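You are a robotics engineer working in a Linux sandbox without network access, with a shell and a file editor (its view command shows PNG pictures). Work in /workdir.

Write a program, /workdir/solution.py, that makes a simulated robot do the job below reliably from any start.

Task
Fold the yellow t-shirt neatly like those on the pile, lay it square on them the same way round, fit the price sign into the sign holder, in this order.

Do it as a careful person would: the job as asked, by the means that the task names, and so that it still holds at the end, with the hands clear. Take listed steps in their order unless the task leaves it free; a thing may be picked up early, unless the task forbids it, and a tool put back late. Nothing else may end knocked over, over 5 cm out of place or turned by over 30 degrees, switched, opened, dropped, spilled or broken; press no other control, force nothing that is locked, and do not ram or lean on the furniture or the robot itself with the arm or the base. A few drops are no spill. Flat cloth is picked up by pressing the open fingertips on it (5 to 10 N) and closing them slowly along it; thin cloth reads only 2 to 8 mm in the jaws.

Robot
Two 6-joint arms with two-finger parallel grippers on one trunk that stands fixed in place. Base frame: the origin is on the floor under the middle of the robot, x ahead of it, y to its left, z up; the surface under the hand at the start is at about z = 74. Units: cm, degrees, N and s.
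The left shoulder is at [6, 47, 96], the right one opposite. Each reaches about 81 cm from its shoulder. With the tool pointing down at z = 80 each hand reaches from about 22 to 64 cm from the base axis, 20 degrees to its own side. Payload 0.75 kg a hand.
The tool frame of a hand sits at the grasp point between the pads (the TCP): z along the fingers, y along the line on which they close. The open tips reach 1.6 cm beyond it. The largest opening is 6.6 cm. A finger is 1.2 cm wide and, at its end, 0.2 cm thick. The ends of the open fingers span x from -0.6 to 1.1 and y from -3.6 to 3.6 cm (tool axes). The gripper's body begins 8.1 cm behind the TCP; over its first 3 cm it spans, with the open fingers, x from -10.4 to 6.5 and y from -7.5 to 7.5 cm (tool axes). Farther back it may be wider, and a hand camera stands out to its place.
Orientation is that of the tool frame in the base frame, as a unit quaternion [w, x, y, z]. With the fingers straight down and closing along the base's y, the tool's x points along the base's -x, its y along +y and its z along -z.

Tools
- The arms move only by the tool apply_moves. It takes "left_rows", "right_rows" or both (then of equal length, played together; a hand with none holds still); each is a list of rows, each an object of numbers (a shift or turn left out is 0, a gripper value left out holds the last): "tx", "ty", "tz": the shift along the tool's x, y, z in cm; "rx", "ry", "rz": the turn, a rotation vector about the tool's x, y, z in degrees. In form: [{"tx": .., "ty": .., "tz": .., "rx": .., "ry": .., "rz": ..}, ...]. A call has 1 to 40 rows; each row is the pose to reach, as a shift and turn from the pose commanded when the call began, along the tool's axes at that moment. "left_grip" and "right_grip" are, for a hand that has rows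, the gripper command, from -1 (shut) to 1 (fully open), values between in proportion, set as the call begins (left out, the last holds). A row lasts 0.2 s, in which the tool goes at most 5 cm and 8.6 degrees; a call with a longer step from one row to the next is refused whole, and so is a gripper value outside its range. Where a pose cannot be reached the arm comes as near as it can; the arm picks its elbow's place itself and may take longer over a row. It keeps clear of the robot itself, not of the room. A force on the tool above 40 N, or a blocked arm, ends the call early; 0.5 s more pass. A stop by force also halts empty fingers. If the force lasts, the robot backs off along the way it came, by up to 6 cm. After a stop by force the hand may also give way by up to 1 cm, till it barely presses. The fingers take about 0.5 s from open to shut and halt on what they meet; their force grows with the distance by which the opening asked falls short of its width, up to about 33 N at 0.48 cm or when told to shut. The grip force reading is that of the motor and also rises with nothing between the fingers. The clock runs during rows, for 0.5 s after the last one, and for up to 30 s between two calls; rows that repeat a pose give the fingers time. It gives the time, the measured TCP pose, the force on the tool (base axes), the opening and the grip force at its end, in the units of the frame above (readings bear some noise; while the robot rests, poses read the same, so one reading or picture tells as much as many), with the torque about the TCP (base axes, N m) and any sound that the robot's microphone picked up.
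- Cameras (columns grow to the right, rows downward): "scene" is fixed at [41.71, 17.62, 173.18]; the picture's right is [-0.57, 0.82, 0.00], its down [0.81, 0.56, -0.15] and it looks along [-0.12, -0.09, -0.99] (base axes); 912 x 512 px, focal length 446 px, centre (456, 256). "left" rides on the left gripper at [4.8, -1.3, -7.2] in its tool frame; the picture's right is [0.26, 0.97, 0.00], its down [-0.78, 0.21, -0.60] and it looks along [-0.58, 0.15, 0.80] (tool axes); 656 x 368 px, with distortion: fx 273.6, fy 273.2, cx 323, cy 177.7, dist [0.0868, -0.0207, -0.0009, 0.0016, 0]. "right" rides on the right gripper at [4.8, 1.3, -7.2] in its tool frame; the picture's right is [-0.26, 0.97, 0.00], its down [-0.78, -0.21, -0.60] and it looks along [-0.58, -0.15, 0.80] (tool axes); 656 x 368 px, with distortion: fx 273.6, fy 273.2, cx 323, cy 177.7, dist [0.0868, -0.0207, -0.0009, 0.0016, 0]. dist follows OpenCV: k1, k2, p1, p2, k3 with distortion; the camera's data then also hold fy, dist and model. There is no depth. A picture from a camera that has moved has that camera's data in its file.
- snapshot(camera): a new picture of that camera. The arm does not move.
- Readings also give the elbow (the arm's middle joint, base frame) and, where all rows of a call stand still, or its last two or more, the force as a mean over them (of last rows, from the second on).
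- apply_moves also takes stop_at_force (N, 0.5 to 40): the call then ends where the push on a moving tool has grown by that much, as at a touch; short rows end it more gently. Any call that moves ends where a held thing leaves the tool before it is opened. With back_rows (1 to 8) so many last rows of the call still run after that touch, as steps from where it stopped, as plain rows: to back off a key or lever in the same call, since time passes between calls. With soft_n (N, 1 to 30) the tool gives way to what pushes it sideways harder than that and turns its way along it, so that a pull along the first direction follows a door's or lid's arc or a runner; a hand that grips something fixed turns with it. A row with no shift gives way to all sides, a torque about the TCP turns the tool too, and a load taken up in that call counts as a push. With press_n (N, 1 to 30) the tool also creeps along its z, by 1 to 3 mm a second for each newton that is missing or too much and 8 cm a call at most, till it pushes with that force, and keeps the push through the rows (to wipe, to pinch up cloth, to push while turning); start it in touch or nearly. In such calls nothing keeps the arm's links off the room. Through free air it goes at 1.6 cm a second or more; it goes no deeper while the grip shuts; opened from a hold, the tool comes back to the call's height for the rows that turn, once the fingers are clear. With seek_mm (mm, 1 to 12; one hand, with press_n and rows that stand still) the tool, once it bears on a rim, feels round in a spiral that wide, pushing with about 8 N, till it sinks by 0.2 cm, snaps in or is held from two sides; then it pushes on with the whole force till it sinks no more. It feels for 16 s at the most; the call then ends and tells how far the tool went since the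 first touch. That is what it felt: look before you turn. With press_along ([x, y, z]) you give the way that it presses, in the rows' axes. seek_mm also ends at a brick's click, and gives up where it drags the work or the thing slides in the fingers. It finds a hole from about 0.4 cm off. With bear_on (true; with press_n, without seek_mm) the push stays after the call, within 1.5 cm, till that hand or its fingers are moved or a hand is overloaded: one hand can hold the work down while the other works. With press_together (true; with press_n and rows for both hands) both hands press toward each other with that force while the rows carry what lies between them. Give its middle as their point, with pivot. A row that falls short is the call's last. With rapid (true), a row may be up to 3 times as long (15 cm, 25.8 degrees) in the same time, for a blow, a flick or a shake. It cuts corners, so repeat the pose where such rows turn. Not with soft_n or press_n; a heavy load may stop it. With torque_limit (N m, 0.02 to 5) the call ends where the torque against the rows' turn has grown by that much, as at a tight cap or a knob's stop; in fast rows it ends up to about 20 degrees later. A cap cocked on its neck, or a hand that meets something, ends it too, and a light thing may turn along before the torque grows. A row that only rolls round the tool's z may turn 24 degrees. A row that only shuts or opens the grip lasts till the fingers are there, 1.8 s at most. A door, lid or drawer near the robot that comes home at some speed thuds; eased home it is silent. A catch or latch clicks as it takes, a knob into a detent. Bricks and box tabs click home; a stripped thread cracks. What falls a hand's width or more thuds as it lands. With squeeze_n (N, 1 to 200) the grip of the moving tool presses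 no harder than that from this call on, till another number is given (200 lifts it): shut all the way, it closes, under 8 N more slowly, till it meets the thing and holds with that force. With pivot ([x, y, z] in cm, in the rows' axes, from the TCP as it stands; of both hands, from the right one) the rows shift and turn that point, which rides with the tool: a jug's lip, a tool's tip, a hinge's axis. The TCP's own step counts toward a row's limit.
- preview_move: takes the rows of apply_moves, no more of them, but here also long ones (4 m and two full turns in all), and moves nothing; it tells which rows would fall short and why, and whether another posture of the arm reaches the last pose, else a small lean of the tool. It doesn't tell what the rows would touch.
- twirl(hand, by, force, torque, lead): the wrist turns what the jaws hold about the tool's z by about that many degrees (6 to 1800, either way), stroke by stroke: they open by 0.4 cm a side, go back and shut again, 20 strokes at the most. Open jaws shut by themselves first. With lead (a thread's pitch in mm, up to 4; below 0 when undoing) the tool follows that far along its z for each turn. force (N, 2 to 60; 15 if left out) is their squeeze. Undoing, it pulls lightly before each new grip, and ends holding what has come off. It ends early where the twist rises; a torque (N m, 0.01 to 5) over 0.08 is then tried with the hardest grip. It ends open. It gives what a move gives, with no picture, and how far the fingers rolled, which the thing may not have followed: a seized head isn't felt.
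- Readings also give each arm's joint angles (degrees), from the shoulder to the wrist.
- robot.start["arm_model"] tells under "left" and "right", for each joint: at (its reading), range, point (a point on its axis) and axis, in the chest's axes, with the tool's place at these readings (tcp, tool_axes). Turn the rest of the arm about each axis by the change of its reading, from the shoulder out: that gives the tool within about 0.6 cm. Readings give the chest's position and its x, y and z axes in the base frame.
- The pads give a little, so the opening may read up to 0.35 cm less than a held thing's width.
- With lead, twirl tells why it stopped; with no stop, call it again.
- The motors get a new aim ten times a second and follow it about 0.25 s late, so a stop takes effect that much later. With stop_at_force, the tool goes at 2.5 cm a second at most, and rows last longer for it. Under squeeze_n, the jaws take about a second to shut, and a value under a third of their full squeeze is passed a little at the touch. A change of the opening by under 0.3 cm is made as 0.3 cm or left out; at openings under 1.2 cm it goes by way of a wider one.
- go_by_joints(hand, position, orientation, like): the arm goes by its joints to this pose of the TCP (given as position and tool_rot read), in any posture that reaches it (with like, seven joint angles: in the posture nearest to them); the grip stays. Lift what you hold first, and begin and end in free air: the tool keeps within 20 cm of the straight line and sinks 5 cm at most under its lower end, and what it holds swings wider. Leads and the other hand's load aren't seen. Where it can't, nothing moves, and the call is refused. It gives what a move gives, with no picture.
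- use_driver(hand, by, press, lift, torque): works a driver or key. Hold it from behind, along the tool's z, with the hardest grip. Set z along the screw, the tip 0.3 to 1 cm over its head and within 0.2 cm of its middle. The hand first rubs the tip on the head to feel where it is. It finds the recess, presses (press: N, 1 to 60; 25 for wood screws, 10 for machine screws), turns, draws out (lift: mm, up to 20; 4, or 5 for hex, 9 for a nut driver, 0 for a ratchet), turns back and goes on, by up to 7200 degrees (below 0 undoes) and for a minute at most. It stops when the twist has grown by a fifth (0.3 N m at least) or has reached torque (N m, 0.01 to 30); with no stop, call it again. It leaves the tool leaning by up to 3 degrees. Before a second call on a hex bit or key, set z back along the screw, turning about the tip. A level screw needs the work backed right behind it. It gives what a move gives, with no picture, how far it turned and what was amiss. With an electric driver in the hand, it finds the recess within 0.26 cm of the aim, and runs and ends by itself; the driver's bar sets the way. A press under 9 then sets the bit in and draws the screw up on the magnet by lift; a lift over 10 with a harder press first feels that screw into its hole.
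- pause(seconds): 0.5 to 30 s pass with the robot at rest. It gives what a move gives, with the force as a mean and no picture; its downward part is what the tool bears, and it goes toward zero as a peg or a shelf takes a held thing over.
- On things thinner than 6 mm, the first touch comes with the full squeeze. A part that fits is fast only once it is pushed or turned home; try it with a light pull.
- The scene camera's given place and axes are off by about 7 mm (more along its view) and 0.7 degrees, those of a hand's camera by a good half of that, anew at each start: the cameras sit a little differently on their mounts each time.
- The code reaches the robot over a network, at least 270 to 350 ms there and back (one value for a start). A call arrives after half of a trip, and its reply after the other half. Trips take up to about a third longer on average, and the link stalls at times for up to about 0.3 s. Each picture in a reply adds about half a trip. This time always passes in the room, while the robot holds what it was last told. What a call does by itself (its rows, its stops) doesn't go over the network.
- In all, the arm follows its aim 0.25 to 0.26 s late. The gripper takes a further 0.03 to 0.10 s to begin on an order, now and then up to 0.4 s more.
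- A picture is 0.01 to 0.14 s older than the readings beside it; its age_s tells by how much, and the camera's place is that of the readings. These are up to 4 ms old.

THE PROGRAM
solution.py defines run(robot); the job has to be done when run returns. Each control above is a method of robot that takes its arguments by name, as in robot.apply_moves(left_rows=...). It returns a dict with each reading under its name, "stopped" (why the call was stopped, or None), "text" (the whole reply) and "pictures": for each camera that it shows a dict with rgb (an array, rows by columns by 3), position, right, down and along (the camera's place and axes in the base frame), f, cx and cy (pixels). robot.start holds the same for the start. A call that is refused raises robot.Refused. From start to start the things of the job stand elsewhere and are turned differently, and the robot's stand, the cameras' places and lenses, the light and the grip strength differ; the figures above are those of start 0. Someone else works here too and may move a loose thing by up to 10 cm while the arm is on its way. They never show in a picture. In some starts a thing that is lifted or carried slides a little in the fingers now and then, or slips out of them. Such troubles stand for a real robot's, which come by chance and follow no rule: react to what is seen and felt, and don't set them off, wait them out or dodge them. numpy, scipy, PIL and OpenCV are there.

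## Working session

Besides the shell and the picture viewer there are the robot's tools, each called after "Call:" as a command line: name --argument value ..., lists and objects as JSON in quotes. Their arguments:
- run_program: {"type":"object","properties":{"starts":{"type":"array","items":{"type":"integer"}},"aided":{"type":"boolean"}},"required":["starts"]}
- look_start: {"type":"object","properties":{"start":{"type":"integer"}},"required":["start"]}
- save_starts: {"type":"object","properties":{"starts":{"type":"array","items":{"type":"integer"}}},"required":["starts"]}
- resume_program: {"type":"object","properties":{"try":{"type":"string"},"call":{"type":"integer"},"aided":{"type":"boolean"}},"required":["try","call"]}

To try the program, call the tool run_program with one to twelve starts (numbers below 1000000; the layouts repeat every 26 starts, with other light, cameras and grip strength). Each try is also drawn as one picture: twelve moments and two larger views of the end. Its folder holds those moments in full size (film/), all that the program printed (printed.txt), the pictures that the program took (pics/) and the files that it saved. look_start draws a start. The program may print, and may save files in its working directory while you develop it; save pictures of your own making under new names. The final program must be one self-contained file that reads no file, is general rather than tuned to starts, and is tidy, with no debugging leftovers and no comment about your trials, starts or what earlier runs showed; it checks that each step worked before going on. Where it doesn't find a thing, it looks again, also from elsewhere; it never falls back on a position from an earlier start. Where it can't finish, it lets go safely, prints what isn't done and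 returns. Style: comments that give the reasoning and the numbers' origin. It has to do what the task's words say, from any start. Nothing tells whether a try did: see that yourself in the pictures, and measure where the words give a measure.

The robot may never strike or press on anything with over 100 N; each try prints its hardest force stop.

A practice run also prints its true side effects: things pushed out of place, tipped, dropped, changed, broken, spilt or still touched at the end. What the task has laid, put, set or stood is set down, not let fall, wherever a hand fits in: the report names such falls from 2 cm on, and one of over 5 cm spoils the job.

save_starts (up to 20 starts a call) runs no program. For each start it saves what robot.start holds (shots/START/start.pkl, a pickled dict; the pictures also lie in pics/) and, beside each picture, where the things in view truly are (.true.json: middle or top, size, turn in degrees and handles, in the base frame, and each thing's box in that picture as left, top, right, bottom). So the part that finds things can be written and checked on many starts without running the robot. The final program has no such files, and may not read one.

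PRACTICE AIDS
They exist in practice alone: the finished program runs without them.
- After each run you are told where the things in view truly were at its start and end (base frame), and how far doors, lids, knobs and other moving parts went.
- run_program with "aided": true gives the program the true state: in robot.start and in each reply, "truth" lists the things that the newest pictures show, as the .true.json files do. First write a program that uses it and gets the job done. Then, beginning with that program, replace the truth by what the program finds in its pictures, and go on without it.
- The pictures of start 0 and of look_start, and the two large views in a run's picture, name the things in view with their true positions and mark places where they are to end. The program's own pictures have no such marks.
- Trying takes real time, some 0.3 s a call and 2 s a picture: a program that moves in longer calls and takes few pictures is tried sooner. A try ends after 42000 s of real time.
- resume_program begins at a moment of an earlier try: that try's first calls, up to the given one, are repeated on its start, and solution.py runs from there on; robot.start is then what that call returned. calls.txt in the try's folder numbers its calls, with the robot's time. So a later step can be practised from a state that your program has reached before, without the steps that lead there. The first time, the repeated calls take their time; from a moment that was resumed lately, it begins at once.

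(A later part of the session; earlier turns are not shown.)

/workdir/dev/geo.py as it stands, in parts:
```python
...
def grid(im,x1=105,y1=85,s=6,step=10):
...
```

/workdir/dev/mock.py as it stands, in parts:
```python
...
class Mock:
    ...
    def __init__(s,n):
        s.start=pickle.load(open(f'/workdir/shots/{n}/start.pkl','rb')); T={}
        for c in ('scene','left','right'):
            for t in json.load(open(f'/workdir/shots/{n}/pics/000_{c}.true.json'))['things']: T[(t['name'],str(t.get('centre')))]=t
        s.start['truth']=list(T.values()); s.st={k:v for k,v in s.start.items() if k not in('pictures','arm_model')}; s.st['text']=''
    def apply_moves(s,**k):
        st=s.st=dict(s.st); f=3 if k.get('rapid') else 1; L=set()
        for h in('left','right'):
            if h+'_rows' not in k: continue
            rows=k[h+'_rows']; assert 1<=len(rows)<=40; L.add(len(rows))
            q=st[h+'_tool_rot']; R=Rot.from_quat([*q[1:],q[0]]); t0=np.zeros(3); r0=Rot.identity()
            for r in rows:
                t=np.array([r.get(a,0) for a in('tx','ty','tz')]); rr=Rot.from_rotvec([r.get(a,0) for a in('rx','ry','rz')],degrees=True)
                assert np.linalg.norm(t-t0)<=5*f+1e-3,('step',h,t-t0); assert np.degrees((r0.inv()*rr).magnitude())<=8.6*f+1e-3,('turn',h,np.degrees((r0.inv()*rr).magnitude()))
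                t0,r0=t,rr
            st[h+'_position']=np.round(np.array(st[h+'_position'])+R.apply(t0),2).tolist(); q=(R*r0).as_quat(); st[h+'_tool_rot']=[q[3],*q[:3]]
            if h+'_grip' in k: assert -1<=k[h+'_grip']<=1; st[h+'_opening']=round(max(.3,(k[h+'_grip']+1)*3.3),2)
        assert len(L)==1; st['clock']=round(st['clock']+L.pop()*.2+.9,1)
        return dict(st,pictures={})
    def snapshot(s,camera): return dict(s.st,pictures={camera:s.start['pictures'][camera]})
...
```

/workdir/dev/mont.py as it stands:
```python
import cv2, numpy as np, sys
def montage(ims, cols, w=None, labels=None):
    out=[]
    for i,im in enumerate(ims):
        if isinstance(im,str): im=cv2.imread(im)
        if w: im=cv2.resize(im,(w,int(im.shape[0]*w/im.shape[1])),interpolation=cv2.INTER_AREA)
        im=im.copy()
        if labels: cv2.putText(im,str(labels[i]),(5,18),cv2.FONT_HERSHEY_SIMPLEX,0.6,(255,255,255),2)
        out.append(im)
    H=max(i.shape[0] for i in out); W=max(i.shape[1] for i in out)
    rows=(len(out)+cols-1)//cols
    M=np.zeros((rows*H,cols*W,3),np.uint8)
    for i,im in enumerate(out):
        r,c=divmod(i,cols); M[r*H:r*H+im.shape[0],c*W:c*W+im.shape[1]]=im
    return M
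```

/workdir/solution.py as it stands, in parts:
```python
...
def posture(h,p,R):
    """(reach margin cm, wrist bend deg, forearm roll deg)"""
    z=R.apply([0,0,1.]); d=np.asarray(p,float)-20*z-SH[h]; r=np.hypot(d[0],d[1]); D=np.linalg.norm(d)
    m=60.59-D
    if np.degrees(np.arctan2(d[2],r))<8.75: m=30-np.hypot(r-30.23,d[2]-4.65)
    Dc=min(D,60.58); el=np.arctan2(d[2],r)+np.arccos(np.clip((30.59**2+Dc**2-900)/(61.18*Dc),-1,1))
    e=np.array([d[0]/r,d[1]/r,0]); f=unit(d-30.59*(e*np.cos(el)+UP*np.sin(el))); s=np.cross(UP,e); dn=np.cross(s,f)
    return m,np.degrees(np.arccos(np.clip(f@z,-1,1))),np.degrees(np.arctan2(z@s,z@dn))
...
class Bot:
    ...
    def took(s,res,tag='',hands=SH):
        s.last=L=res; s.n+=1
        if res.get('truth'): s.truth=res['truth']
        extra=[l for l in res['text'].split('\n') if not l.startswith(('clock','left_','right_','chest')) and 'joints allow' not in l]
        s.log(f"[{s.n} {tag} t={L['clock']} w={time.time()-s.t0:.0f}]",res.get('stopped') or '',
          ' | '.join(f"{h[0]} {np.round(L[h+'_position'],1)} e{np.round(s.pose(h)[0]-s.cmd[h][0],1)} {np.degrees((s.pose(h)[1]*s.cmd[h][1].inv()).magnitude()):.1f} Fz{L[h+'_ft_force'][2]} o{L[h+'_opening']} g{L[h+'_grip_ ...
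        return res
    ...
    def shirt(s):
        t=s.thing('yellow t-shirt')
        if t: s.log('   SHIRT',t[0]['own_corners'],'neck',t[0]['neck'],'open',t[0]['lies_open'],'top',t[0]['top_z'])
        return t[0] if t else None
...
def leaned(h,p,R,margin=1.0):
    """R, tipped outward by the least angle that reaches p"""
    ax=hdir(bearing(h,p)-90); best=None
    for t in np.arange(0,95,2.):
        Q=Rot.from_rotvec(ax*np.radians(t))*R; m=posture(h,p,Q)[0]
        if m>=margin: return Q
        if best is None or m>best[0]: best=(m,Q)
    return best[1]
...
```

```bash
cd /workdir
cat > dev/lib2.py <<'E'
import numpy as np, cv2, time, pickle
from scipy.spatial.transform import Rotation as Rot
TABLE=74.0
SH={'left':np.array([6,47,96.]),'right':np.array([6,-47,96.])}
UP=np.array([0,0,1.]); A=lambda *a:np.array(a,float)
def unit(v):
    v=np.asarray(v,float); return v/np.linalg.norm(v)
def hdir(deg): return np.array([np.cos(np.radians(deg)),np.sin(np.radians(deg)),0])
def ang(v): return np.degrees(np.arctan2(v[1],v[0]))
def v3(p,z): return np.array([p[0],p[1],z],float)
def wrap(a): return (a+180)%360-180
def qrot(q): return Rot.from_quat([q[1],q[2],q[3],q[0]])
def frame(z,y):
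    z=unit(z); y=np.asarray(y,float); y=unit(y-z*(y@z)); return Rot.from_matrix(np.stack([np.cross(y,z),y,z],1))
def aim(heading,tilt=0,roll=0):
    t=np.radians(tilt)
    return frame(hdir(heading)*np.sin(t)-UP*np.cos(t),hdir(heading+90))*Rot.from_euler('z',roll,degrees=True)
def bearing(h,p): return ang(np.asarray(p,float)[:2]-SH[h][:2])
def posture(h,p,R):
    """(reach margin cm, wrist bend deg, forearm roll deg)"""
    z=R.apply([0,0,1.]); d=np.asarray(p,float)-20*z-SH[h]; r=np.hypot(d[0],d[1]); D=np.linalg.norm(d)
    m=60.59-D
    if np.degrees(np.arctan2(d[2],r))<8.75: m=30-np.hypot(r-30.23,d[2]-4.65)
    Dc=min(D,60.58); el=np.arctan2(d[2],r)+np.arccos(np.clip((30.59**2+Dc**2-900)/(61.18*Dc),-1,1))
    e=np.array([d[0]/r,d[1]/r,0]); f=unit(d-30.59*(e*np.cos(el)+UP*np.sin(el))); s=np.cross(UP,e); dn=np.cross(s,f)
    return m,np.degrees(np.arccos(np.clip(f@z,-1,1))),np.degrees(np.arctan2(z@s,z@dn))
def leaned(h,p,R,margin=1.2,lo=0):
    """R, tipped outward by the least angle that reaches p"""
    ax=hdir(bearing(h,p)-90); best=None
    for t in np.arange(lo,125,1.5):
        Q=Rot.from_rotvec(ax*np.radians(t))*R; m,q5,_=posture(h,p,Q)
        if q5>114: continue
        if m>=margin: return Q
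        if best is None or m>best[0]: best=(m,Q)
    return best[1]
def held(h,p,heading=None,lo=0):
    """pose at p, tool's back toward heading (None: radial), least lean"""
    return np.array(p,float),leaned(h,p,aim(bearing(h,p) if heading is None else heading),lo=lo)
def level(h,p,closing,margin=1.2,z=TABLE):
    """both tips at one height, jaws closing about along the given heading; -> R, heading"""
    p=v3(p,z+1.4); best=None
    for d in (0,10,-10,20,-20,30,-30,45,-45,60,-60,75,-75,90):
        hd=closing+d-90
        if abs(wrap(hd-bearing(h,p)))>90: hd+=180
        for t in np.arange(0,50,2.5):
            m,q5,_=posture(h,p,aim(hd,t))
            if m>=margin and q5>12: return aim(hd,t),hd
            if best is None or m>best[0]: best=(m,aim(hd,t),hd)
    return best[1:]
def slerp(R0,R1,f): return R0*Rot.from_rotvec((R0.inv()*R1).as_rotvec()*f)
def grip(w): return float(np.clip(w/3.3-1,-1,1))
class Bot:
    def __init__(s,robot):
        s.r=robot; s.last=robot.start; s.truth=robot.start.get('truth'); s.f=open('log.txt','w')
        s.cmd={h:s.pose(h) for h in SH}; s.n=0; s.t0=time.time(); s.pics=dict(robot.start.get('pictures',{}))
    def log(s,*a): print(*a,file=s.f,flush=True)
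    def pose(s,h): return np.array(s.last[h+'_position'],float),qrot(s.last[h+'_tool_rot'])
    def took(s,res,tag='',hands=SH):
        s.last=L=res; s.n+=1
        if res.get('truth'): s.truth=res['truth']
        extra=[l for l in res['text'].split('\n') if l and not l.startswith(('clock','left_','right_','chest')) and 'joints allow' not in l]
        s.log(f"[{s.n} {tag} t={L['clock']} w={time.time()-s.t0:.0f}]",
          ' | '.join(f"{h[0]} {np.round(L[h+'_position'],1)} e{np.round(s.pose(h)[0]-s.cmd[h][0],1)} Fz{L[h+'_ft_force'][2]} o{L[h+'_opening']} g{L[h+'_grip_force']} q{np.round(L[h+'_joint angles'][4:]).astype(int)}" for h in hands),extra or '')
        return res
    def path(s,paths,grips={},tag='',**kw):
        n=max(len(p) for p in paths.values())
        paths={h:list(p)+[p[-1]]*(n-len(p)) for h,p in paths.items()}
        for h,p in paths.items():
            m=min(posture(h,*q)[0] for q in p)
            if m<0: s.log('   REACH',tag,h,round(m,1))
        for i in range(0,n,40):
            a={}
            for h,p in paths.items():
                p0,R0=s.cmd[h]; rows=[]
                for q,R in p[i:i+40]:
                    t=R0.inv().apply(np.asarray(q,float)-p0); r=(R0.inv()*R).as_rotvec(degrees=True)
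                    rows.append(dict(zip(('tx','ty','tz','rx','ry','rz'),map(float,np.round([*t,*r],3)))))
                a[h+'_rows']=rows
                if h in grips: a[h+'_grip']=float(grips[h])
            res=s.r.apply_moves(**a,**kw)
            for h,p in paths.items(): s.cmd[h]=(np.array(p[i:i+40][-1][0],float),p[i:i+40][-1][1])
            s.took(res,tag,paths); cut=res['stopped'] or 'out of reach' in res['text']
            for h in paths:
                if cut or 'press_n' in kw: s.cmd[h]=s.pose(h)
            if cut: return False
        return True
    def rows(s,ways,step=4.8,turn=8.3,hold=0):
        cur=dict(s.cmd); out={h:[] for h in ways}
        for k in range(len(next(iter(ways.values())))):
            n=1
            while True:
                seg={}
                for h in ways:
                    (p0,R0),(p,R)=cur[h],ways[h][k]; seg[h]=[cur[h]]
                    for j in range(1,n+1):
                        q=p0+(np.asarray(p,float)-p0)*j/n; Q=slerp(R0,R,j/n)
                        if j<n and posture(h,q,Q)[0]<0.8: Q=leaned(h,q,Q,0.8)
                        seg[h].append((q,Q))
                over=max(max(np.linalg.norm(b[0]-a[0])/step,np.degrees((a[1].inv()*b[1]).magnitude())/turn) for g in seg.values() for a,b in zip(g,g[1:]))
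                if over<=1 or n>70: break
                n=max(n+1,int(n*over))
            for h in ways: out[h]+=seg[h][1:]; cur[h]=seg[h][-1]
        return {h:o+[o[-1]]*hold for h,o in out.items()}
    def move(s,ways,grips={},step=4.8,turn=8.3,hold=0,**kw):
        for _ in range(2):
            if s.path(s.rows(ways,step,turn,hold),grips,**kw): return True
            ways={h:w[-1:] for h,w in ways.items()}
        return False
    def go(s,h,*way,w=None,**kw): return s.move({h:list(way)},{} if w is None else {h:grip(w)},**kw)
    def jaws(s,ws,**kw): return s.path({h:[s.cmd[h]] for h in ws},{h:grip(w) for h,w in ws.items()},**{'tag':'jaws',**kw})
    def snap(s,c='scene'):
        res=s.r.snapshot(camera=c); s.n+=1
        if res.get('truth'): s.truth=res['truth']
        s.pics.update(res['pictures']); return res['pictures'][c]
    def thing(s,name): return [t for t in s.truth if t['name']==name]
    def shirt(s):
        t=s.thing('yellow t-shirt')
        if t: s.log('   SHIRT',t[0]['own_corners'],'neck',t[0]['neck'],'open',t[0]['lies_open'],'top',t[0]['top_z'])
        return t[0] if t else None
    def pinch(s,spots,width=4.0,z=TABLE,above=7,deep=0.5):
        """spots: hand -> (xy, closing heading)"""
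        W={}; hd={}
        for h,(xy,closing) in spots.items():
            R,hd[h]=level(h,xy,closing,z=z); t=R.apply([0,0,1.]); p=v3(xy,z)-1.6*t+UP*0.5*np.hypot(*t[:2])
            W[h]=[(p+UP*above,leaned(h,p+UP*above,R)),(p+UP*2,leaned(h,p+UP*2,R,.6)),(p-UP*deep,R)]
        s.move({h:w[:2] for h,w in W.items()},{h:grip(width) for h in W},tag='over')
        e={h:(s.pose(h)[0]-s.cmd[h][0])*[1,1,0] for h in W}
        s.move({h:[(w[2][0]-e[h],w[2][1])] for h,w in W.items()},tag='down')
        s.jaws({h:0 for h in W},tag='shut')
        return hd
    def carry(s,pts,hd,lo={},**kw):
        """pts: hand -> list of positions"""
        return s.move({h:[held(h,p,hd[h],lo.get(h,0)) for p in P] for h,P in pts.items()},**kw)
    def park(s,hands=SH,up=9):
        home={'left':(A(22,62,105),aim(30,10)),'right':(A(26,-22,105),aim(50,15))}
        s.move({h:[(s.cmd[h][0]+UP*up,leaned(h,s.cmd[h][0]+UP*up,s.cmd[h][1])),home[h]] for h in hands},tag='park')
        s.snap(); return s.shirt()
def run(robot):
    b=Bot(robot)
    try: main(b)
    except Exception as e:
        import traceback; b.log(traceback.format_exc()); print('EXC',repr(e)[:200])
def gfold(b,src,dst,closing=None,width=4.0,apex=1.0,endz=2.0,tilt=30,z=TABLE,h='left'):
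    src=np.asarray(src,float)[:2]; dst=np.asarray(dst,float)[:2]; d=np.linalg.norm(dst-src); e=v3((dst-src)/d,0)
    b.pinch({h:(src,ang(e) if closing is None else closing)},width,z=z); R=b.cmd[h][1]
    W=[]; n=2*max(2,int(d/4.4)); ax=np.cross(UP,e)
    for k in range(1,n+1):
        f=k/n; zz=apex*d/2*(1-abs(2*f-1)); zz=max(zz,endz) if f>.5 else zz
        Q=Rot.from_rotvec(ax*np.radians(tilt*np.clip(2*f-1,0,1)))*R
        tip=v3(src+(dst-src)*f,TABLE+zz); Q=leaned(h,tip,Q); W.append((tip-0.8*Q.apply([0,0,1.]),Q))
    b.go(h,*W,tag='fold')
    b.jaws({h:2.2})
    p=b.cmd[h][0]+e*1.5+UP*4; b.go(h,(p,leaned(h,p,b.cmd[h][1])))
E
cat > dev/e7.py <<'E'
def spread(b,hx,hy):
    t=b.shirt(); o=np.array(t['own_corners']); c=np.array(t['centre'])
    T=A(hx+2,min(hy+21,13.)); a=ang(o[2]-c)
    p=v3(c,77); _,R=held('left',p)
    b.move({'right':[(A(26,-22,105),aim(50,15))],'left':[(p+UP*14,leaned('left',p+UP*14,R))]})
    b.go('left',(p,R),tag='in'); b.jaws({'left':1.6})
    q=v3(T-11.4*hdir(-100)[:2],77.5); RT=Rot.from_euler('z',-100-a,degrees=True)*aim(bearing('left',p),0)
    b.go('left',(q,RT),tag='slide'); b.jaws({'left':4.3})
    t=b.park(['left'],14); o=np.array(t['own_corners']); c=np.array(t['centre'])
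    pr=o[2][:2]-unit((o[2]-c)[:2])*0.8; d=unit((o[3]-c)[:2]); pl=o[3][:2]+d*0.5
    b.move({'right':[held('right',v3(pr,92))],'left':[held('left',v3(pl,92))]})
    b.pinch({'right':(pr,bearing('right',pr)+90),'left':(pl,ang(d)+90)})
    hd={'left':None,'right':None}; yc=min(hy+34,32); S=22.5
    b.move({'right':[held('right',A(42,8,z),lo=15) for z in (84,90,96)],'left':[held('left',A(44,22,110),lo=20),held('left',A(43,19,125),lo=50),held('left',A(42,16,139),lo=84)]},hold=3,tag='hang')
    b.move({'right':[held('right',A(44,2,108),lo=15),held('right',A(hx-2,yc-S,118),lo=15)],'left':[held('left',A(44,36,132),lo=66),held('left',A(hx-2,yc+S,117),lo=20)]},hold=3,tag='level')
    b.snap(); b.shirt(); x0=hx-7
    P=[(x0,109),(x0,107.5),(x0+6,104),(x0+17,94),(x0+18,82)]
    b.carry({'right':[A(x,yc-S,z+1) for x,z in P],'left':[A(x,yc+S-(5 if z<90 else 0),z) for x,z in P]},hd,lo={'right':15},step=3,tag='layfwd')
    b.jaws({h:4 for h in SH})
    return b.park(),yc
def crossfold(b,t,hx,yc,var):
    o=np.array(t['own_corners'])[:,:2]; l=unit(o[0]-o[1]); u=np.array([l[1],-l[0]])
    pl=o[0]-l*1.3+u*1.2; pr=o[1]+l*1.3+u*1.2
    b.move({'right':[held('right',v3(pr,90))],'left':[held('left',v3(pl,90))]})
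    hd=b.pinch({'right':(pr,ang(u)),'left':(pl,ang(u))}); hd['right']=None
    S=13.8; xc=hx-6
    def go(P,**kw): b.carry({'right':[A(x,yc-S,z) for x,z in P],'left':[A(x,yc+S,z) for x,z in P]},hd,lo={'right':15},**kw)
    go([(hx+2,90),(hx+4,124),(xc-(5 if var else 1),122)],hold=6,tag='hemhang')
    b.snap(); b.shirt()
    if var: go([(xc-5,109),(xc+7,109),(xc+11,106),(xc+24,92.5)],step=2.5,tag='lay')
    else: go([(xc-1,116),(xc+4,112.5),(xc+24,92.5)],step=2.5,tag='lay')
    b.snap(); b.shirt()
    go([(xc+7,80),(xc+4.5,77)],step=2.5,tag='back')
    b.jaws({h:3 for h in SH})
    return b.park()
def sides(b,t):
    o=np.array(t['own_corners'])[:,:2]; l=unit(o[0]-o[1]); u=np.array([l[1],-l[0]]); m=(o[0]+o[1])/2
    for k,sg in ((2,-1),(3,1)):
        src=o[k]+u*3.2-sg*l*2.6; s=sg*(src-m)@l; b.log('sleeve',k,s)
        if s>14:
            b.go('left',held('left',v3(src,92)))
            gfold(b,src,src-sg*l*2*(s-9.0),endz=3)
            b.park(['left'])
def main(b):
    hx,hy=b.thing('sign holder')[0]['top'][:2]; var=int(b.thing('yellow t-shirt')[0]['centre'][0]*10)%2
    b.log('var',var)
    t,yc=spread(b,hx,hy); t=crossfold(b,t,hx,yc,var); sides(b,t)
E
cat dev/lib2.py dev/e7.py > solution.py; time python3 dev/mock.py 19 2 8 22 11 6 1 16
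```

```text
EXC AssertionError(('turn', 'right', np.float64(15.211000065338538)))
19 ok 25.7 ['REACH  right -0.2', 'REACH over right -3.6', 'REACH down right -5.7']
EXC AssertionError(('turn', 'right', np.float64(12.173000082148569)))
2 ok 35.0 ['REACH down right -1.4']
EXC AssertionError(('turn', 'right', np.float64(16.688999999999997)))
8 ok 36.2 ['REACH  right -4.2', 'REACH over right -7.3', 'REACH down right -9.5']
EXC AssertionError(('turn', 'right', np.float64(9.843223825396331)))
22 ok 20.3 ['REACH  right -11.2']
EXC AssertionError(('turn', 'right', np.float64(18.209999999999997)))
11 ok 55.4 ['REACH  right -9.7', 'REACH over right -12.3', 'REACH down right -14.8']
EXC AssertionError(('turn', 'right', np.float64(16.688999999999997)))
6 ok 36.0 ['REACH  right -4.3', 'REACH over right -7.3', 'REACH down right -9.6']
EXC AssertionError(('turn', 'right', np.float64(12.176)))
1 ok 34.6 ['REACH over right -0.6', 'REACH down right -2.6']
EXC AssertionError(('turn', 'right', np.float64(9.865387830524433)))
16 ok 21.1 ['REACH  right -13.5']
real	0m8.181s
user	0m8.221s
sys	0m0.068s
```

```bash
cd /workdir && python3 - <<'E'
s=open('dev/lib2.py').read()
i=s.index("    def rows(s"); j=s.index("    def move(s")
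s=s[:i]+'''    def rows(s,ways,step=4.8,turn=8.3,hold=0):
        def split(P,lean):
            out={h:[] for h in P}; cur=dict(s.cmd)
            for k in range(len(next(iter(P.values())))):
                n=max(1,int(np.ceil(max(max(np.linalg.norm(P[h][k][0]-cur[h][0])/step,np.degrees((cur[h][1].inv()*P[h][k][1]).magnitude())/turn) for h in P)-1e-6)))
                for h in P:
                    (p0,R0),(p,R)=cur[h],P[h][k]; cur[h]=P[h][k]
                    for j in range(1,n+1):
                        q=p0+(p-p0)*j/n; Q=slerp(R0,R,j/n)
                        out[h].append((q,leaned(h,q,Q,0.6) if lean and j<n and posture(h,q,Q)[0]<0.6 else Q))
            return out
        return {h:o+[o[-1]]*hold for h,o in split(split(ways,True),False).items()}
'''+s[j:]
open('dev/lib2.py','w').write(s)
E
cat dev/lib2.py dev/e7.py > solution.py; time python3 dev/mock.py 19 2 8 22 11 6 1 16; cut -c1-150 /tmp/mock/log.txt | head -50
```

```text
19 ok 65.2 ['REACH  right -0.2', 'REACH over right -3.6', 'REACH down right -5.7', 'REACH shut right -5.7', 'REACH hang right -3.9', 'REACH  right -4.3', 'REACH over right -7.1', 'REACH down right -9.4', 'REACH shut right -9.4', 'REACH hemhang right -7.4']
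2 ok 64.4 ['REACH down right -1.4', 'REACH shut right -1.4', 'REACH over right -1.0', 'REACH down right -3.0', 'REACH shut right -3.0']
8 ok 65.4 ['REACH  right -4.2', 'REACH over right -7.3', 'REACH down right -9.5', 'REACH shut right -9.5', 'REACH hang right -7.4', 'REACH  right -7.8', 'REACH over right -10.4', 'REACH down right -12.8', 'REACH shut right -12.8', 'REACH hemhang right -10.6']
22 ok 68.4 ['REACH  right -11.2', 'REACH over right -13.7', 'REACH down right -16.2', 'REACH shut right -16.2', 'REACH hang right -14.6', 'REACH  right -20.0', 'REACH over right -21.8', 'REACH down right -24.6', 'REACH shut right -24.6', 'REACH hemhang right -22.2', 'REACH lay right -1.3', 'REACH back right -0.4']
11 ok 69.0 ['REACH  right -9.7', 'REACH over right -12.3', 'REACH down right -14.8', 'REACH shut right -14.8', 'REACH hang right -13.1', 'REACH  right -12.8', 'REACH over right -15.1', 'REACH down right -17.7', 'REACH shut right -17.7', 'REACH hemhang right -15.5', 'REACH lay right -1.3', 'REACH back right -0.4']
6 ok 66.4 ['REACH  right -4.3', 'REACH over right -7.3', 'REACH down right -9.6', 'REACH shut right -9.6', 'REACH hang right -7.4', 'REACH  right -9.9', 'REACH over right -12.3', 'REACH down right -14.8', 'REACH shut right -14.8', 'REACH hemhang right -12.8', 'REACH lay right -1.3', 'REACH back right -0.4']
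1 ok 64.6 ['REACH over right -0.6', 'REACH down right -2.6', 'REACH shut right -2.6', 'REACH hang right -1.2', 'REACH  right -6.3', 'REACH over right -9.0', 'REACH down right -11.4', 'REACH shut right -11.4', 'REACH hemhang right -9.6', 'REACH lay right -1.3', 'REACH back right -0.4']
16 ok 69.2 ['REACH  right -13.5', 'REACH over right -15.9', 'REACH down right -18.5', 'REACH shut right -18.5', 'REACH hang right -16.6', 'REACH  right -14.9', 'REACH over right -17.0', 'REACH down right -19.6', 'REACH shut right -19.6', 'REACH hemhang right -17.2']
var 1
   SHIRT [[49.6, 30.0, 74.2], [55.8, 33.7, 74.2], [64.6, 25.2, 74.1], [49.5, 39.1, 74.1]] neck [65.2, 33.5, 74.5] open 0.19 top 84.4
[1  t=2.3 w=0] r [ 26. -22. 105.] e[0. 0. 0.] Fz0.0 o6.6 g0.1 q[  0 105  56] | l [57.1 33.7 91. ] e[0. 0. 0.] Fz0.8 o6.6 g0.0 q[ 0 88 32] 
[2 in t=3.8 w=0] l [57.1 33.7 77. ] e[0. 0. 0.] Fz0.8 o6.6 g0.0 q[ 0 88 32] 
[3 jaws t=4.9 w=0] l [57.1 33.7 77. ] e[0. 0. 0.] Fz0.8 o1.6 g0.0 q[ 0 88 32] 
[4 slide t=7.2 w=0] l [37.5 24.2 77.5] e[0. 0. 0.] Fz0.8 o1.6 g0.0 q[ 0 88 32] 
[5 jaws t=8.3 w=0] l [37.5 24.2 77.5] e[0. 0. 0.] Fz0.8 o4.3 g0.0 q[ 0 88 32] 
[6 park t=12.2 w=0] l [ 22.  62. 105.] e[0. 0. 0.] Fz0.8 o4.3 g0.0 q[ 0 88 32] 
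   SHIRT [[49.6, 30.0, 74.2], [55.8, 33.7, 74.2], [64.6, 25.2, 74.1], [49.5, 39.1, 74.1]] neck [65.2, 33.5, 74.5] open 0.19 top 84.4
   REACH  right -13.5
[8  t=16.3 w=0] r [64.1 25.8 92. ] e[-0.  0.  0.] Fz0.0 o6.6 g0.1 q[  0 105  56] | l [49.1 39.4 92. ] e[-0.  0.  0.] Fz0.8 o4.3 g0.0 q[ 0 88 32] 
   REACH over right -15.9
[9 over t=18.4 w=0] r [63.3 24.9 77.4] e[-0.  0.  0.] Fz0.0 o4.0 g0.1 q[  0 105  56] | l [49.1 39.4 77.6] e[-0.  0.  0.] Fz0.8 o4.0 g0.0 q[ 0 88 32] 
   REACH down right -18.5
[10 down t=20.3 w=0] r [63.3 24.9 75. ] e[-0.  0.  0.] Fz0.0 o4.0 g0.1 q[  0 105  56] | l [49.1 39.4 75.1] e[-0.  0.  0.] Fz0.8 o4.0 g0.0 q[ 0 88 32] 
   REACH shut right -18.5
[11 shut t=21.4 w=0] r [63.3 24.9 75. ] e[-0.  0.  0.] Fz0.0 o0.3 g0.1 q[  0 105  56] | l [49.1 39.4 75.1] e[-0.  0.  0.] Fz0.8 o0.3 g0.0 q[ 0 88 32] 
   REACH hang right -16.6
[12 hang t=27.5 w=0] r [42.  8. 96.] e[-0.  0.  0.] Fz0.0 o0.3 g0.1 q[  0 105  56] | l [ 42.  16. 139.] e[-0.  0.  0.] Fz0.8 o0.3 g0.0 q[ 0 88 32] 
[13 level t=31.4 w=0] r [ 31.5   9.5 118. ] e[-0.  0.  0.] Fz0.0 o0.3 g0.1 q[  0 105  56] | l [ 31.5  54.5 117. ] e[-0.  0.  0.] Fz0.8 o0.3 g0.0 q[ 0 
   SHIRT [[49.6, 30.0, 74.2], [55.8, 33.7, 74.2], [64.6, 25.2, 74.1], [49.5, 39.1, 74.1]] neck [65.2, 33.5, 74.5] open 0.19 top 84.4
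[15 layfwd t=35.9 w=0] r [44.5  9.5 83. ] e[-0.  0.  0.] Fz0.0 o0.3 g0.1 q[  0 105  56] | l [44.5 49.5 82. ] e[-0.  0.  0.] Fz0.8 o0.3 g0.0 q[ 0 88 32
[16 jaws t=37.0 w=0] l [44.5 49.5 82. ] e[-0.  0.  0.] Fz0.8 o4.0 g0.0 q[ 0 88 32] | r [44.5  9.5 83. ] e[-0.  0.  0.] Fz0.0 o4.0 g0.1 q[  0 105  56] 
[17 park t=40.1 w=0] l [ 22.  62. 105.] e[-0.  0.  0.] Fz0.8 o4.0 g0.0 q[ 0 88 32] | r [ 26. -22. 105.] e[-0.  0.  0.] Fz0.0 o4.0 g0.1 q[  0 105  56] 
   SHIRT [[49.6, 30.0, 74.2], [55.8, 33.7, 74.2], [64.6, 25.2, 74.1], [49.5, 39.1, 74.1]] neck [65.2, 33.5, 74.5] open 0.19 top 84.4
   REACH  right -14.9
[19  t=44.2 w=0] r [54.1 34.1 90. ] e[-0.  0.  0.] Fz0.0 o4.0 g0.1 q[  0 105  56] | l [50.1 31.7 90. ] e[-0.  0.  0.] Fz0.8 o4.0 g0.0 q[ 0 88 32] 
   REACH over right -17.0
[20 over t=46.9 w=0] r [53.5 33.  77.4] e[-0.  0.  0.] Fz0.0 o4.0 g0.1 q[  0 105  56] | l [50.1 31.7 77.6] e[-0.  0.  0.] Fz0.8 o4.0 g0.0 q[ 0 88 32] 
   REACH down right -19.6
[21 down t=48.8 w=0] r [53.5 33.  75. ] e[-0.  0.  0.] Fz0.0 o4.0 g0.1 q[  0 105  56] | l [50.1 31.7 75.1] e[-0.  0.  0.] Fz0.8 o4.0 g0.0 q[ 0 88 32] 
   REACH shut right -19.6
[22 shut t=49.9 w=0] r [53.5 33.  75. ] e[-0.  0.  0.] Fz0.0 o0.3 g0.1 q[  0 105  56] | l [50.1 31.7 75.1] e[-0.  0.  0.] Fz0.8 o0.3 g0.0 q[ 0 88 32] 
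   REACH hemhang right -17.2
[23 hemhang t=56.6 w=0] r [ 22.5  18.2 122. ] e[-0.  0.  0.] Fz0.0 o0.3 g0.1 q[  0 105  56] | l [ 22.5  45.8 122. ] e[-0.  0.  0.] Fz0.8 o0.3 g0.0 q[ 
   SHIRT [[49.6, 30.0, 74.2], [55.8, 33.7, 74.2], [64.6, 25.2, 74.1], [49.5, 39.1, 74.1]] neck [65.2, 33.5, 74.5] open 0.19 top 84.4
[25 lay t=61.7 w=0] r [51.5 18.2 92.5] e[-0.  0.  0.] Fz0.0 o0.3 g0.1 q[  0 105  56] | l [51.5 45.8 92.5] e[-0.  0.  0.] Fz0.8 o0.3 g0.0 q[ 0 88 32] 
   SHIRT [[49.6, 30.0, 74.2], [55.8, 33.7, 74.2], [64.6, 25.2, 74.1], [49.5, 39.1, 74.1]] neck [65.2, 33.5, 74.5] open 0.19 top 84.4
[27 back t=64.8 w=0] r [32.  18.2 77. ] e[-0.  0.  0.] Fz0.0 o0.3 g0.1 q[  0 105  56] | l [32.  45.8 77. ] e[-0.  0.  0.] Fz0.8 o0.3 g0.0 q[ 0 88 32] 
[28 jaws t=65.9 w=0] l [32.  45.8 77. ] e[-0.  0.  0.] Fz0.8 o3.0 g0.0 q[ 0 88 32] | r [32.  18.2 77. ] e[-0.  0.  0.] Fz0.0 o3.0 g0.1 q[  0 105  56] 
[29 park t=69.2 w=0] l [ 22.  62. 105.] e[-0.  0.  0.] Fz0.8 o3.0 g0.0 q[ 0 88 32] | r [ 26. -22. 105.] e[-0.  0.  0.] Fz0.0 o3.0 g0.1 q[  0 105  56] 
   SHIRT [[49.6, 30.0, 74.2], [55.8, 33.7, 74.2], [64.6, 25.2, 74.1], [49.5, 39.1, 74.1]] neck [65.2, 33.5, 74.5] open 0.19 top 84.4
sleeve 2 4.2108373050384085
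sleeve 3 -3.5674366766790726
real	0m2.841s
user	0m3.003s
sys	0m0.040s
```

```bash
cd /workdir && sed -i 's/yc=min(hy+34,32)/yc=min(hy+34,32-(hx-33.5)*.9)/; s/(xc+24,92.5)/(xc+23,93)/g' dev/e7.py && cat dev/lib2.py dev/e7.py > solution.py; python3 dev/mock.py 22 16| grep -o "REACH \(lay\|back\|level\)[^']*"
```

```text
(no output)
```

Call:
run_program --starts '[19,2,8,22,11,6,1,16]' --aided true

```text
start 19: the program ran to its end; ended at 112 s after 48 calls; force stops 0; side effects: none; picture: runs/011_start19/film.png
truly, at the start (base frame, cm): yellow t-shirt middle [60.5, 17.1, 77.2], its own corners (two of the hem, then the upper outer ends) [[52.3, 16.2, 74.2], [59.3, 17.6, 74.2], [64.7, 6.5, 74.1], [55.3, 24.9, 74.1]], the middle of its top edge [68.1, 14.2, 74.5], 19% lying open; price sign middle [34.6, -15.6, 76.5], turned -66.0 degrees; sign holder top [38.5, -14.0, 74.6], turned -90.0 degrees; folded yellow t-shirt middle [57.4, -16.0, 77.1], turned -83.0 degrees; folded yellow t-shirt middle [57.5, -15.3, 75.0], turned -86.0 degrees
truly, at the end (base frame, cm): yellow t-shirt middle [38.9, 20.4, 75.3], its own corners (two of the hem, then the upper outer ends) [[36.1, 22.9, 76.9], [35.4, 19.2, 76.1], [40.5, 9.7, 74.1], [38.1, 28.1, 76.7]], the middle of its top edge [28.4, 20.4, 68.0], 31% lying open; price sign middle [34.6, -15.6, 76.5], turned -66.0 degrees; sign holder top [38.5, -14.0, 74.6], turned -90.0 degrees; lacquer tin middle [46.0, -41.0, 77.1], turned 0.0 degrees; striped napkin middle [50.9, 56.3, 76.5], its own corners [[43.1, 57.8, 74.1], [47.0, 50.0, 74.2], [46.5, 47.2, 74.1], [61.1, 60.6, 75.0]], 19% lying open; folded yellow t-shirt middle [57.4, -16.0, 77.1], turned -83.0 degrees; folded yellow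 t-shirt middle [57.5, -15.3, 75.0], turned -86.0 degrees

start 2: the program ran to its end; ended at 98 s after 39 calls; force stops 0; side effects: none; picture: runs/011_start2/film.png
truly, at the start (base frame, cm): yellow t-shirt middle [53.9, 14.6, 77.2], its own corners (two of the hem, then the upper outer ends) [[45.9, 12.1, 74.2], [52.5, 14.8, 74.2], [60.0, 5.0, 74.1], [47.2, 21.2, 74.1]], the middle of its top edge [61.9, 13.2, 74.5], 19% lying open; price sign middle [37.7, -30.6, 76.5], turned -76.0 degrees; sign holder top [33.5, -19.0, 74.6], turned -90.0 degrees; folded yellow t-shirt middle [55.6, -19.7, 77.1], turned -88.0 degrees; folded yellow t-shirt middle [55.5, -19.4, 75.0], turned -91.0 degrees; lacquer tin middle [41.0, -46.0, 77.1], turned 0.0 degrees; lacquer tin middle [42.0, -56.0, 77.1], turned 0.0 degrees
truly, at the end (base frame, cm): yellow t-shirt middle [35.2, 19.5, 75.1], its own corners (two of the hem, then the upper outer ends) [[31.6, 31.4, 74.6], [29.6, 15.9, 74.6], [35.8, 5.5, 74.9], [37.2, 34.5, 74.9]], the middle of its top edge [22.5, 19.4, 71.6], 42% lying open; price sign middle [37.7, -30.6, 76.5], turned -76.0 degrees; sign holder top [33.5, -19.0, 74.6], turned -90.0 degrees; striped napkin middle [45.9, 51.3, 76.5], its own corners [[38.1, 52.8, 74.1], [42.0, 45.0, 74.2], [41.5, 42.2, 74.1], [56.1, 55.6, 75.0]], 19% lying open; lacquer tin middle [41.0, -46.0, 77.1], turned 0.0 degrees; folded yellow t-shirt middle [55.6, -19.7, 77.1], turned -88.0 degrees; folded yellow t-shirt middle [55.5, -19.4, 75.0], turned -91.0 degrees

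start 8: the program ran to its end; ended at 77 s after 30 calls; force stops 0; side effects: none; picture: runs/011_start8/film.png
truly, at the start (base frame, cm): yellow t-shirt middle [55.2, 25.8, 77.2], its own corners (two of the hem, then the upper outer ends) [[47.1, 23.6, 74.2], [53.9, 26.0, 74.2], [60.9, 15.9, 74.1], [48.8, 32.6, 74.1]], the middle of its top edge [63.1, 24.0, 74.5], 19% lying open; price sign middle [31.2, -22.5, 76.5], turned -103.0 degrees; sign holder top [33.5, -14.0, 74.6], turned -90.0 degrees; folded yellow t-shirt middle [50.3, -16.3, 77.1], turned -74.0 degrees; folded yellow t-shirt middle [50.1, -15.5, 75.0], turned -77.0 degrees; cinnamon tin middle [65.0, 45.0, 76.3], turned -90.0 degrees
truly, at the end (base frame, cm): yellow t-shirt middle [37.5, 20.3, 75.1], its own corners (two of the hem, then the upper outer ends) [[32.0, 34.9, 74.5], [33.5, 5.2, 75.0], [31.5, 4.5, 74.6], [40.0, 35.7, 75.8]], the middle of its top edge [25.1, 20.8, 74.3], 43% lying open; price sign middle [31.2, -22.5, 76.5], turned -103.0 degrees; sign holder top [33.5, -14.0, 74.6], turned -90.0 degrees; lacquer tin middle [41.0, -41.0, 77.1], turned 0.0 degrees; folded yellow t-shirt middle [50.3, -16.3, 77.1], turned -74.0 degrees; striped napkin middle [45.9, 56.3, 76.5], its own corners [[38.1, 57.8, 74.1], [42.0, 50.0, 74.2], [41.5, 47.2, 74.1], [56.1, 60.6, 75.0]], 19% lying open; folded yellow t-shirt middle [50.1, -15.5, 75.0], turned -77.0 degrees

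start 22: the program ran to its end; ended at 110 s after 49 calls; force stops 0; side effects: none; picture: runs/011_start22/film.png
truly, at the start (base frame, cm): yellow t-shirt middle [62.4, 34.2, 77.2], its own corners (two of the hem, then the upper outer ends) [[54.2, 35.8, 74.2], [61.3, 35.0, 74.2], [63.1, 22.8, 74.1], [59.7, 43.2, 74.1]], the middle of its top edge [68.7, 29.1, 74.5], 19% lying open; price sign middle [34.7, -16.5, 76.5], turned -102.0 degrees; sign holder top [38.5, -4.0, 74.6], turned -90.0 degrees; lacquer tin middle [46.0, -31.0, 77.1], turned 0.0 degrees; folded yellow t-shirt middle [60.7, -5.4, 77.1], turned -97.0 degrees; folded yellow t-shirt middle [60.5, -5.7, 75.0], turned -100.0 degrees; lacquer tin middle [47.0, -41.0, 77.1], turned 0.0 degrees; cinnamon tin middle [70.0, 55.0, 76.3], turned -90.0 degrees; striped napkin middle [50.9, 66.3, 76.5], its own corners [[43.0, 67.8, 74.1], [47.0, 60.0, 74.2], [46.5, 57.3, 74.1], [61.0, 70.6, 75.0]], 19% lying open; chocolate pack middle [70.0, 60.5, 76.5], turned 0.0 degrees
truly, at the end (base frame, cm): yellow t-shirt middle [41.6, 25.2, 75.4], its own corners (two of the hem, then the upper outer ends) [[38.5, 36.4, 76.8], [35.2, 12.4, 74.6], [41.3, 7.6, 74.6], [44.1, 35.8, 77.0]], the middle of its top edge [28.4, 26.9, 73.6], 38% lying open; price sign middle [34.7, -16.5, 76.5], turned -102.0 degrees; sign holder top [38.5, -4.0, 74.6], turned -90.0 degrees; lacquer tin middle [46.0, -31.0, 77.1], turned 0.0 degrees; lacquer tin middle [47.0, -41.0, 77.1], turned 0.0 degrees; striped napkin middle [50.9, 66.3, 76.5], its own corners [[43.0, 67.8, 74.1], [47.0, 60.0, 74.2], [46.5, 57.3, 74.1], [61.0, 70.6, 75.0]], 19% lying open; lacquer tin middle [45.5, -51.0, 77.1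], turned 0.0 degrees

start 11: the program ran to its end; ended at 83 s after 30 calls; force stops 0; side effects: none; picture: runs/011_start11/film.png
truly, at the start (base frame, cm): yellow t-shirt middle [52.9, 33.4, 77.2], its own corners (two of the hem, then the upper outer ends) [[45.1, 30.4, 74.2], [51.6, 33.5, 74.2], [59.6, 24.1, 74.1], [45.8, 39.5, 74.1]], the middle of its top edge [61.0, 32.4, 74.5], 19% lying open; price sign middle [38.1, -16.8, 76.5], turned -93.0 degrees; sign holder top [38.5, -4.0, 74.6], turned -90.0 degrees; folded yellow t-shirt middle [57.9, -4.0, 77.1], turned -88.0 degrees; folded yellow t-shirt middle [57.7, -3.7, 75.0], turned -91.0 degrees; lacquer tin middle [46.0, -31.0, 77.1], turned 0.0 degrees; lacquer tin middle [47.0, -41.0, 77.1], turned 0.0 degrees
truly, at the end (base frame, cm): yellow t-shirt middle [39.1, 27.7, 74.7], its own corners (two of the hem, then the upper outer ends) [[37.0, 42.5, 75.7], [34.5, 13.5, 75.3], [31.0, 15.8, 76.0], [39.8, 43.2, 75.3]], the middle of its top edge [27.6, 27.1, 68.3], 46% lying open; price sign middle [38.1, -16.8, 76.5], turned -93.0 degrees; sign holder top [38.5, -4.0, 74.6], turned -90.0 degrees; lacquer tin middle [46.0, -31.0, 77.1], turned 0.0 degrees; lacquer tin middle [47.0, -41.0, 77.1], turned 0.0 degrees; striped napkin middle [50.9, 66.3, 76.5], its own corners [[43.0, 67.8, 74.1], [47.0, 60.0, 74.2], [46.5, 57.3, 74.1], [61.0, 70.6, 75.0]], 19% lying open

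start 6: the program ran to its end; ended at 77 s after 30 calls; force stops 0; side effects: none; picture: runs/011_start6/film.png
truly, at the start (base frame, cm): yellow t-shirt middle [59.9, 24.5, 77.2], its own corners (two of the hem, then the upper outer ends) [[51.6, 24.1, 74.2], [58.7, 25.0, 74.2], [63.3, 13.6, 74.1], [55.2, 32.6, 74.1]], the middle of its top edge [67.3, 21.0, 74.5], 19% lying open; price sign middle [36.8, -11.0, 76.5], turned -74.0 degrees; sign holder top [38.5, -4.0, 74.6], turned -90.0 degrees; folded yellow t-shirt middle [57.5, 2.2, 77.1], turned -90.0 degrees; folded yellow t-shirt middle [57.3, 2.4, 75.0], turned -92.0 degrees; lacquer tin middle [46.0, -31.0, 77.1], turned 0.0 degrees; lacquer tin middle [47.0, -41.0, 77.1], turned 0.0 degrees
truly, at the end (base frame, cm): yellow t-shirt middle [36.7, 40.5, 75.0], its own corners (two of the hem, then the upper outer ends) [[36.8, 43.0, 76.6], [36.3, 49.0, 76.4], [27.7, 36.7, 63.5], [40.1, 50.9, 74.3]], the middle of its top edge [29.7, 43.9, 73.7], 23% lying open; price sign middle [36.8, -11.0, 76.5], turned -74.0 degrees; sign holder top [38.5, -4.0, 74.6], turned -90.0 degrees; lacquer tin middle [46.0, -31.0, 77.1], turned 0.0 degrees; lacquer tin middle [47.0, -41.0, 77.1], turned 0.0 degrees; striped napkin middle [50.9, 66.3, 76.5], its own corners [[43.1, 67.8, 74.1], [47.1, 60.0, 74.2], [46.5, 57.2, 74.1], [61.1, 70.6, 75.0]], 19% lying open; lacquer tin middle [45.5, -51.0, 77.1], turned 0.0 degrees

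start 1: the program ran to its end; ended at 101 s after 39 calls; force stops 0; side effects: none; picture: runs/011_start1/film.png
truly, at the start (base frame, cm): yellow t-shirt middle [54.6, 22.5, 77.2], its own corners (two of the hem, then the upper outer ends) [[46.5, 24.6, 74.2], [53.6, 23.4, 74.2], [54.7, 11.1, 74.1], [52.5, 31.6, 74.1]], the middle of its top edge [60.6, 17.0, 74.5], 19% lying open; price sign middle [40.5, -13.0, 76.5], turned -100.0 degrees; sign holder top [38.5, -4.0, 74.6], turned -90.0 degrees; folded yellow t-shirt middle [57.2, -1.8, 77.1], turned -76.0 degrees; folded yellow t-shirt middle [57.1, -0.9, 75.0], turned -78.0 degrees; lacquer tin middle [46.0, -31.0, 77.1], turned 0.0 degrees; cinnamon tin middle [70.0, 55.0, 76.3], turned -90.0 degrees; lacquer tin middle [47.0, -41.0, 77.1], turned 0.0 degrees; striped napkin middle [50.9, 66.3, 76.5], its own corners [[43.1, 67.8, 74.1], [47.1, 60.0, 74.2], [46.5, 57.2, 74.1], [61.1, 70.6, 75.0]], 19% lying open
truly, at the end (base frame, cm): yellow t-shirt middle [44.7, 25.4, 75.3], its own corners (two of the hem, then the upper outer ends) [[37.3, 31.6, 79.0], [36.4, 13.7, 74.2], [44.3, 14.2, 74.1], [42.3, 31.6, 78.7]], the middle of its top edge [33.3, 25.2, 74.2], 38% lying open; price sign middle [40.5, -13.0, 76.5], turned -100.0 degrees; sign holder top [38.5, -4.0, 74.6], turned -90.0 degrees; lacquer tin middle [46.0, -31.0, 77.1], turned 0.0 degrees; lacquer tin middle [47.0, -41.0, 77.1], turned 0.0 degrees; striped napkin middle [50.9, 66.3, 76.5], its own corners [[43.1, 67.8, 74.1], [47.1, 60.0, 74.2], [46.5, 57.2, 74.1], [61.1, 70.6, 75.0]], 19% lying open

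start 16: the program ran to its end; ended at 118 s after 48 calls; force stops 0; side effects: none; picture: runs/011_start16/film.png
truly, at the start (base frame, cm): yellow t-shirt middle [57.1, 33.7, 77.2], its own corners (two of the hem, then the upper outer ends) [[49.6, 30.0, 74.2], [55.8, 33.7, 74.2], [64.6, 25.2, 74.1], [49.5, 39.1, 74.1]], the middle of its top edge [65.2, 33.5, 74.5], 19% lying open; price sign middle [32.4, -7.5, 76.5], turned -120.0 degrees; sign holder top [33.5, 1.0, 74.6], turned -90.0 degrees; folded yellow t-shirt middle [56.0, -2.8, 77.1], turned -91.0 degrees; folded yellow t-shirt middle [55.9, -2.7, 75.0], turned -94.0 degrees; lacquer tin middle [41.0, -26.0, 77.1], turned 0.0 degrees; lacquer tin middle [42.0, -36.0, 77.1], turned 0.0 degrees
truly, at the end (base frame, cm): yellow t-shirt middle [33.3, 34.2, 75.0], its own corners (two of the hem, then the upper outer ends) [[31.4, 36.1, 76.4], [33.6, 29.6, 75.5], [28.5, 27.4, 77.7], [36.1, 42.7, 77.2]], the middle of its top edge [23.5, 36.1, 66.7], 33% lying open; price sign middle [32.4, -7.5, 76.5], turned -120.0 degrees; sign holder top [33.5, 1.0, 74.6], turned -90.0 degrees; lacquer tin middle [41.0, -26.0, 77.1], turned 0.0 degrees; lacquer tin middle [42.0, -36.0, 77.1], turned 0.0 degrees; striped napkin middle [45.9, 71.3, 76.5], its own corners [[38.1, 72.8, 74.1], [42.1, 65.0, 74.2], [41.5, 62.2, 74.1], [56.1, 75.6, 75.0]], 19% lying open; lacquer tin middle [40.5, -46.0, 77.1], turned 0.0 degrees; folded yellow t-shirt middle [56.0, -2.8, 77.1], turned -91.0 degrees
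```

```bash
cd /workdir && cat > dev/tops.py <<'E'
"""tops.py runprefix "[idx]" scale [x0 x1 y0 y1] [cols]: rectified scene pictures of runs -> view/a.jpg (one column per run)"""
import sys,glob,json,re; sys.path.insert(0,'/workdir/dev')
from mont import *; from geo import *
def load(f):
    p=json.load(open(f[:-4]+'.json')); p['rgb']=cv2.imread(f)[...,::-1].copy(); return p
if __name__=='__main__':
    sel=eval(sys.argv[2]); s=float(sys.argv[3]); x0,x1,y0,y1=map(float,sys.argv[4:8]) if len(sys.argv)>7 else (18,72,-8,62)
    L=[]
    for r in sorted(glob.glob(f'/workdir/runs/{sys.argv[1]}*')):
        fs=sorted(glob.glob(r+'/pics/*_scene.png'))
        for i in sel:
            if -len(fs)<=i<len(fs): L.append((grid(top(load(fs[i]),75,x0,x1,y0,y1,s),x1,y1,s)[...,::-1],r.split('_')[-1][5:]+':%d'%i))
            else: L.append((np.zeros((4,4,3),np.uint8),''))
    n=int(sys.argv[8]) if len(sys.argv)>8 else max(1,int(1750/((y1-y0)*s))//len(sel))*len(sel)
    cv2.imwrite('/workdir/view/a.jpg',montage([a for a,_ in L],min(n,len(L)),None,[b for _,b in L]))
E
python3 dev/tops.py 011 "[3,6]" 6; grep -H "^var" runs/011*/log.txt; grep -h "stopped\|reach\|REACH" runs/011*/log.txt | cut -c1-330
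```

```text
runs/011_start1/log.txt:var 0
runs/011_start11/log.txt:var 1
runs/011_start16/log.txt:var 1
runs/011_start19/log.txt:var 1
runs/011_start2/log.txt:var 1
runs/011_start22/log.txt:var 0
runs/011_start6/log.txt:var 1
runs/011_start8/log.txt:var 0
[3 jaws t=6.0 w=64] l [55.2 22.3 77.6] e[ 0.6 -0.2  0.6] Fz0.1 o1.58 g4.9 q[ 0 65  0] ['stopped in row 1 (left hand): the held thing left the tool; the commanded pose is now the measured one']
[3 jaws t=6.1 w=69] l [57.5 33.3 77.7] e[ 0.4 -0.4  0.7] Fz1.7 o1.3 g16.6 q[ 0 62  0] ['stopped in row 1 (left hand): the held thing left the tool; the commanded pose is now the measured one']
[3 jaws t=6.3 w=78] l [60.7 17.  77.4] e[ 0.2 -0.1  0.4] Fz3.3 o1.48 g9.8 q[ 0 65  0] ['stopped in row 1 (left hand): the held thing left the tool; the commanded pose is now the measured one']
[3 jaws t=6.1 w=78] l [54.1 14.3 77.8] e[ 0.2 -0.3  0.8] Fz2.5 o1.55 g11.7 q[ 1 74  0] ['stopped in row 1 (left hand): the held thing left the tool; the commanded pose is now the measured one']
[4 slide t=7.4 w=106] l [52.8 29.4 76.8] e[10.3  5.2 -0.7] Fz3.9 o1.6 g3.2 q[ 0 57  2] ['stopped in row 3 (left hand): the held thing left the tool; the commanded pose is now the measured one']
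[3 jaws t=6.1 w=67] l [55.4 25.7 77.5] e[ 0.2 -0.1  0.5] Fz2.3 o1.61 g7.3 q[ 0 63  0] ['stopped in row 1 (left hand): the held thing left the tool; the commanded pose is now the measured one']
```

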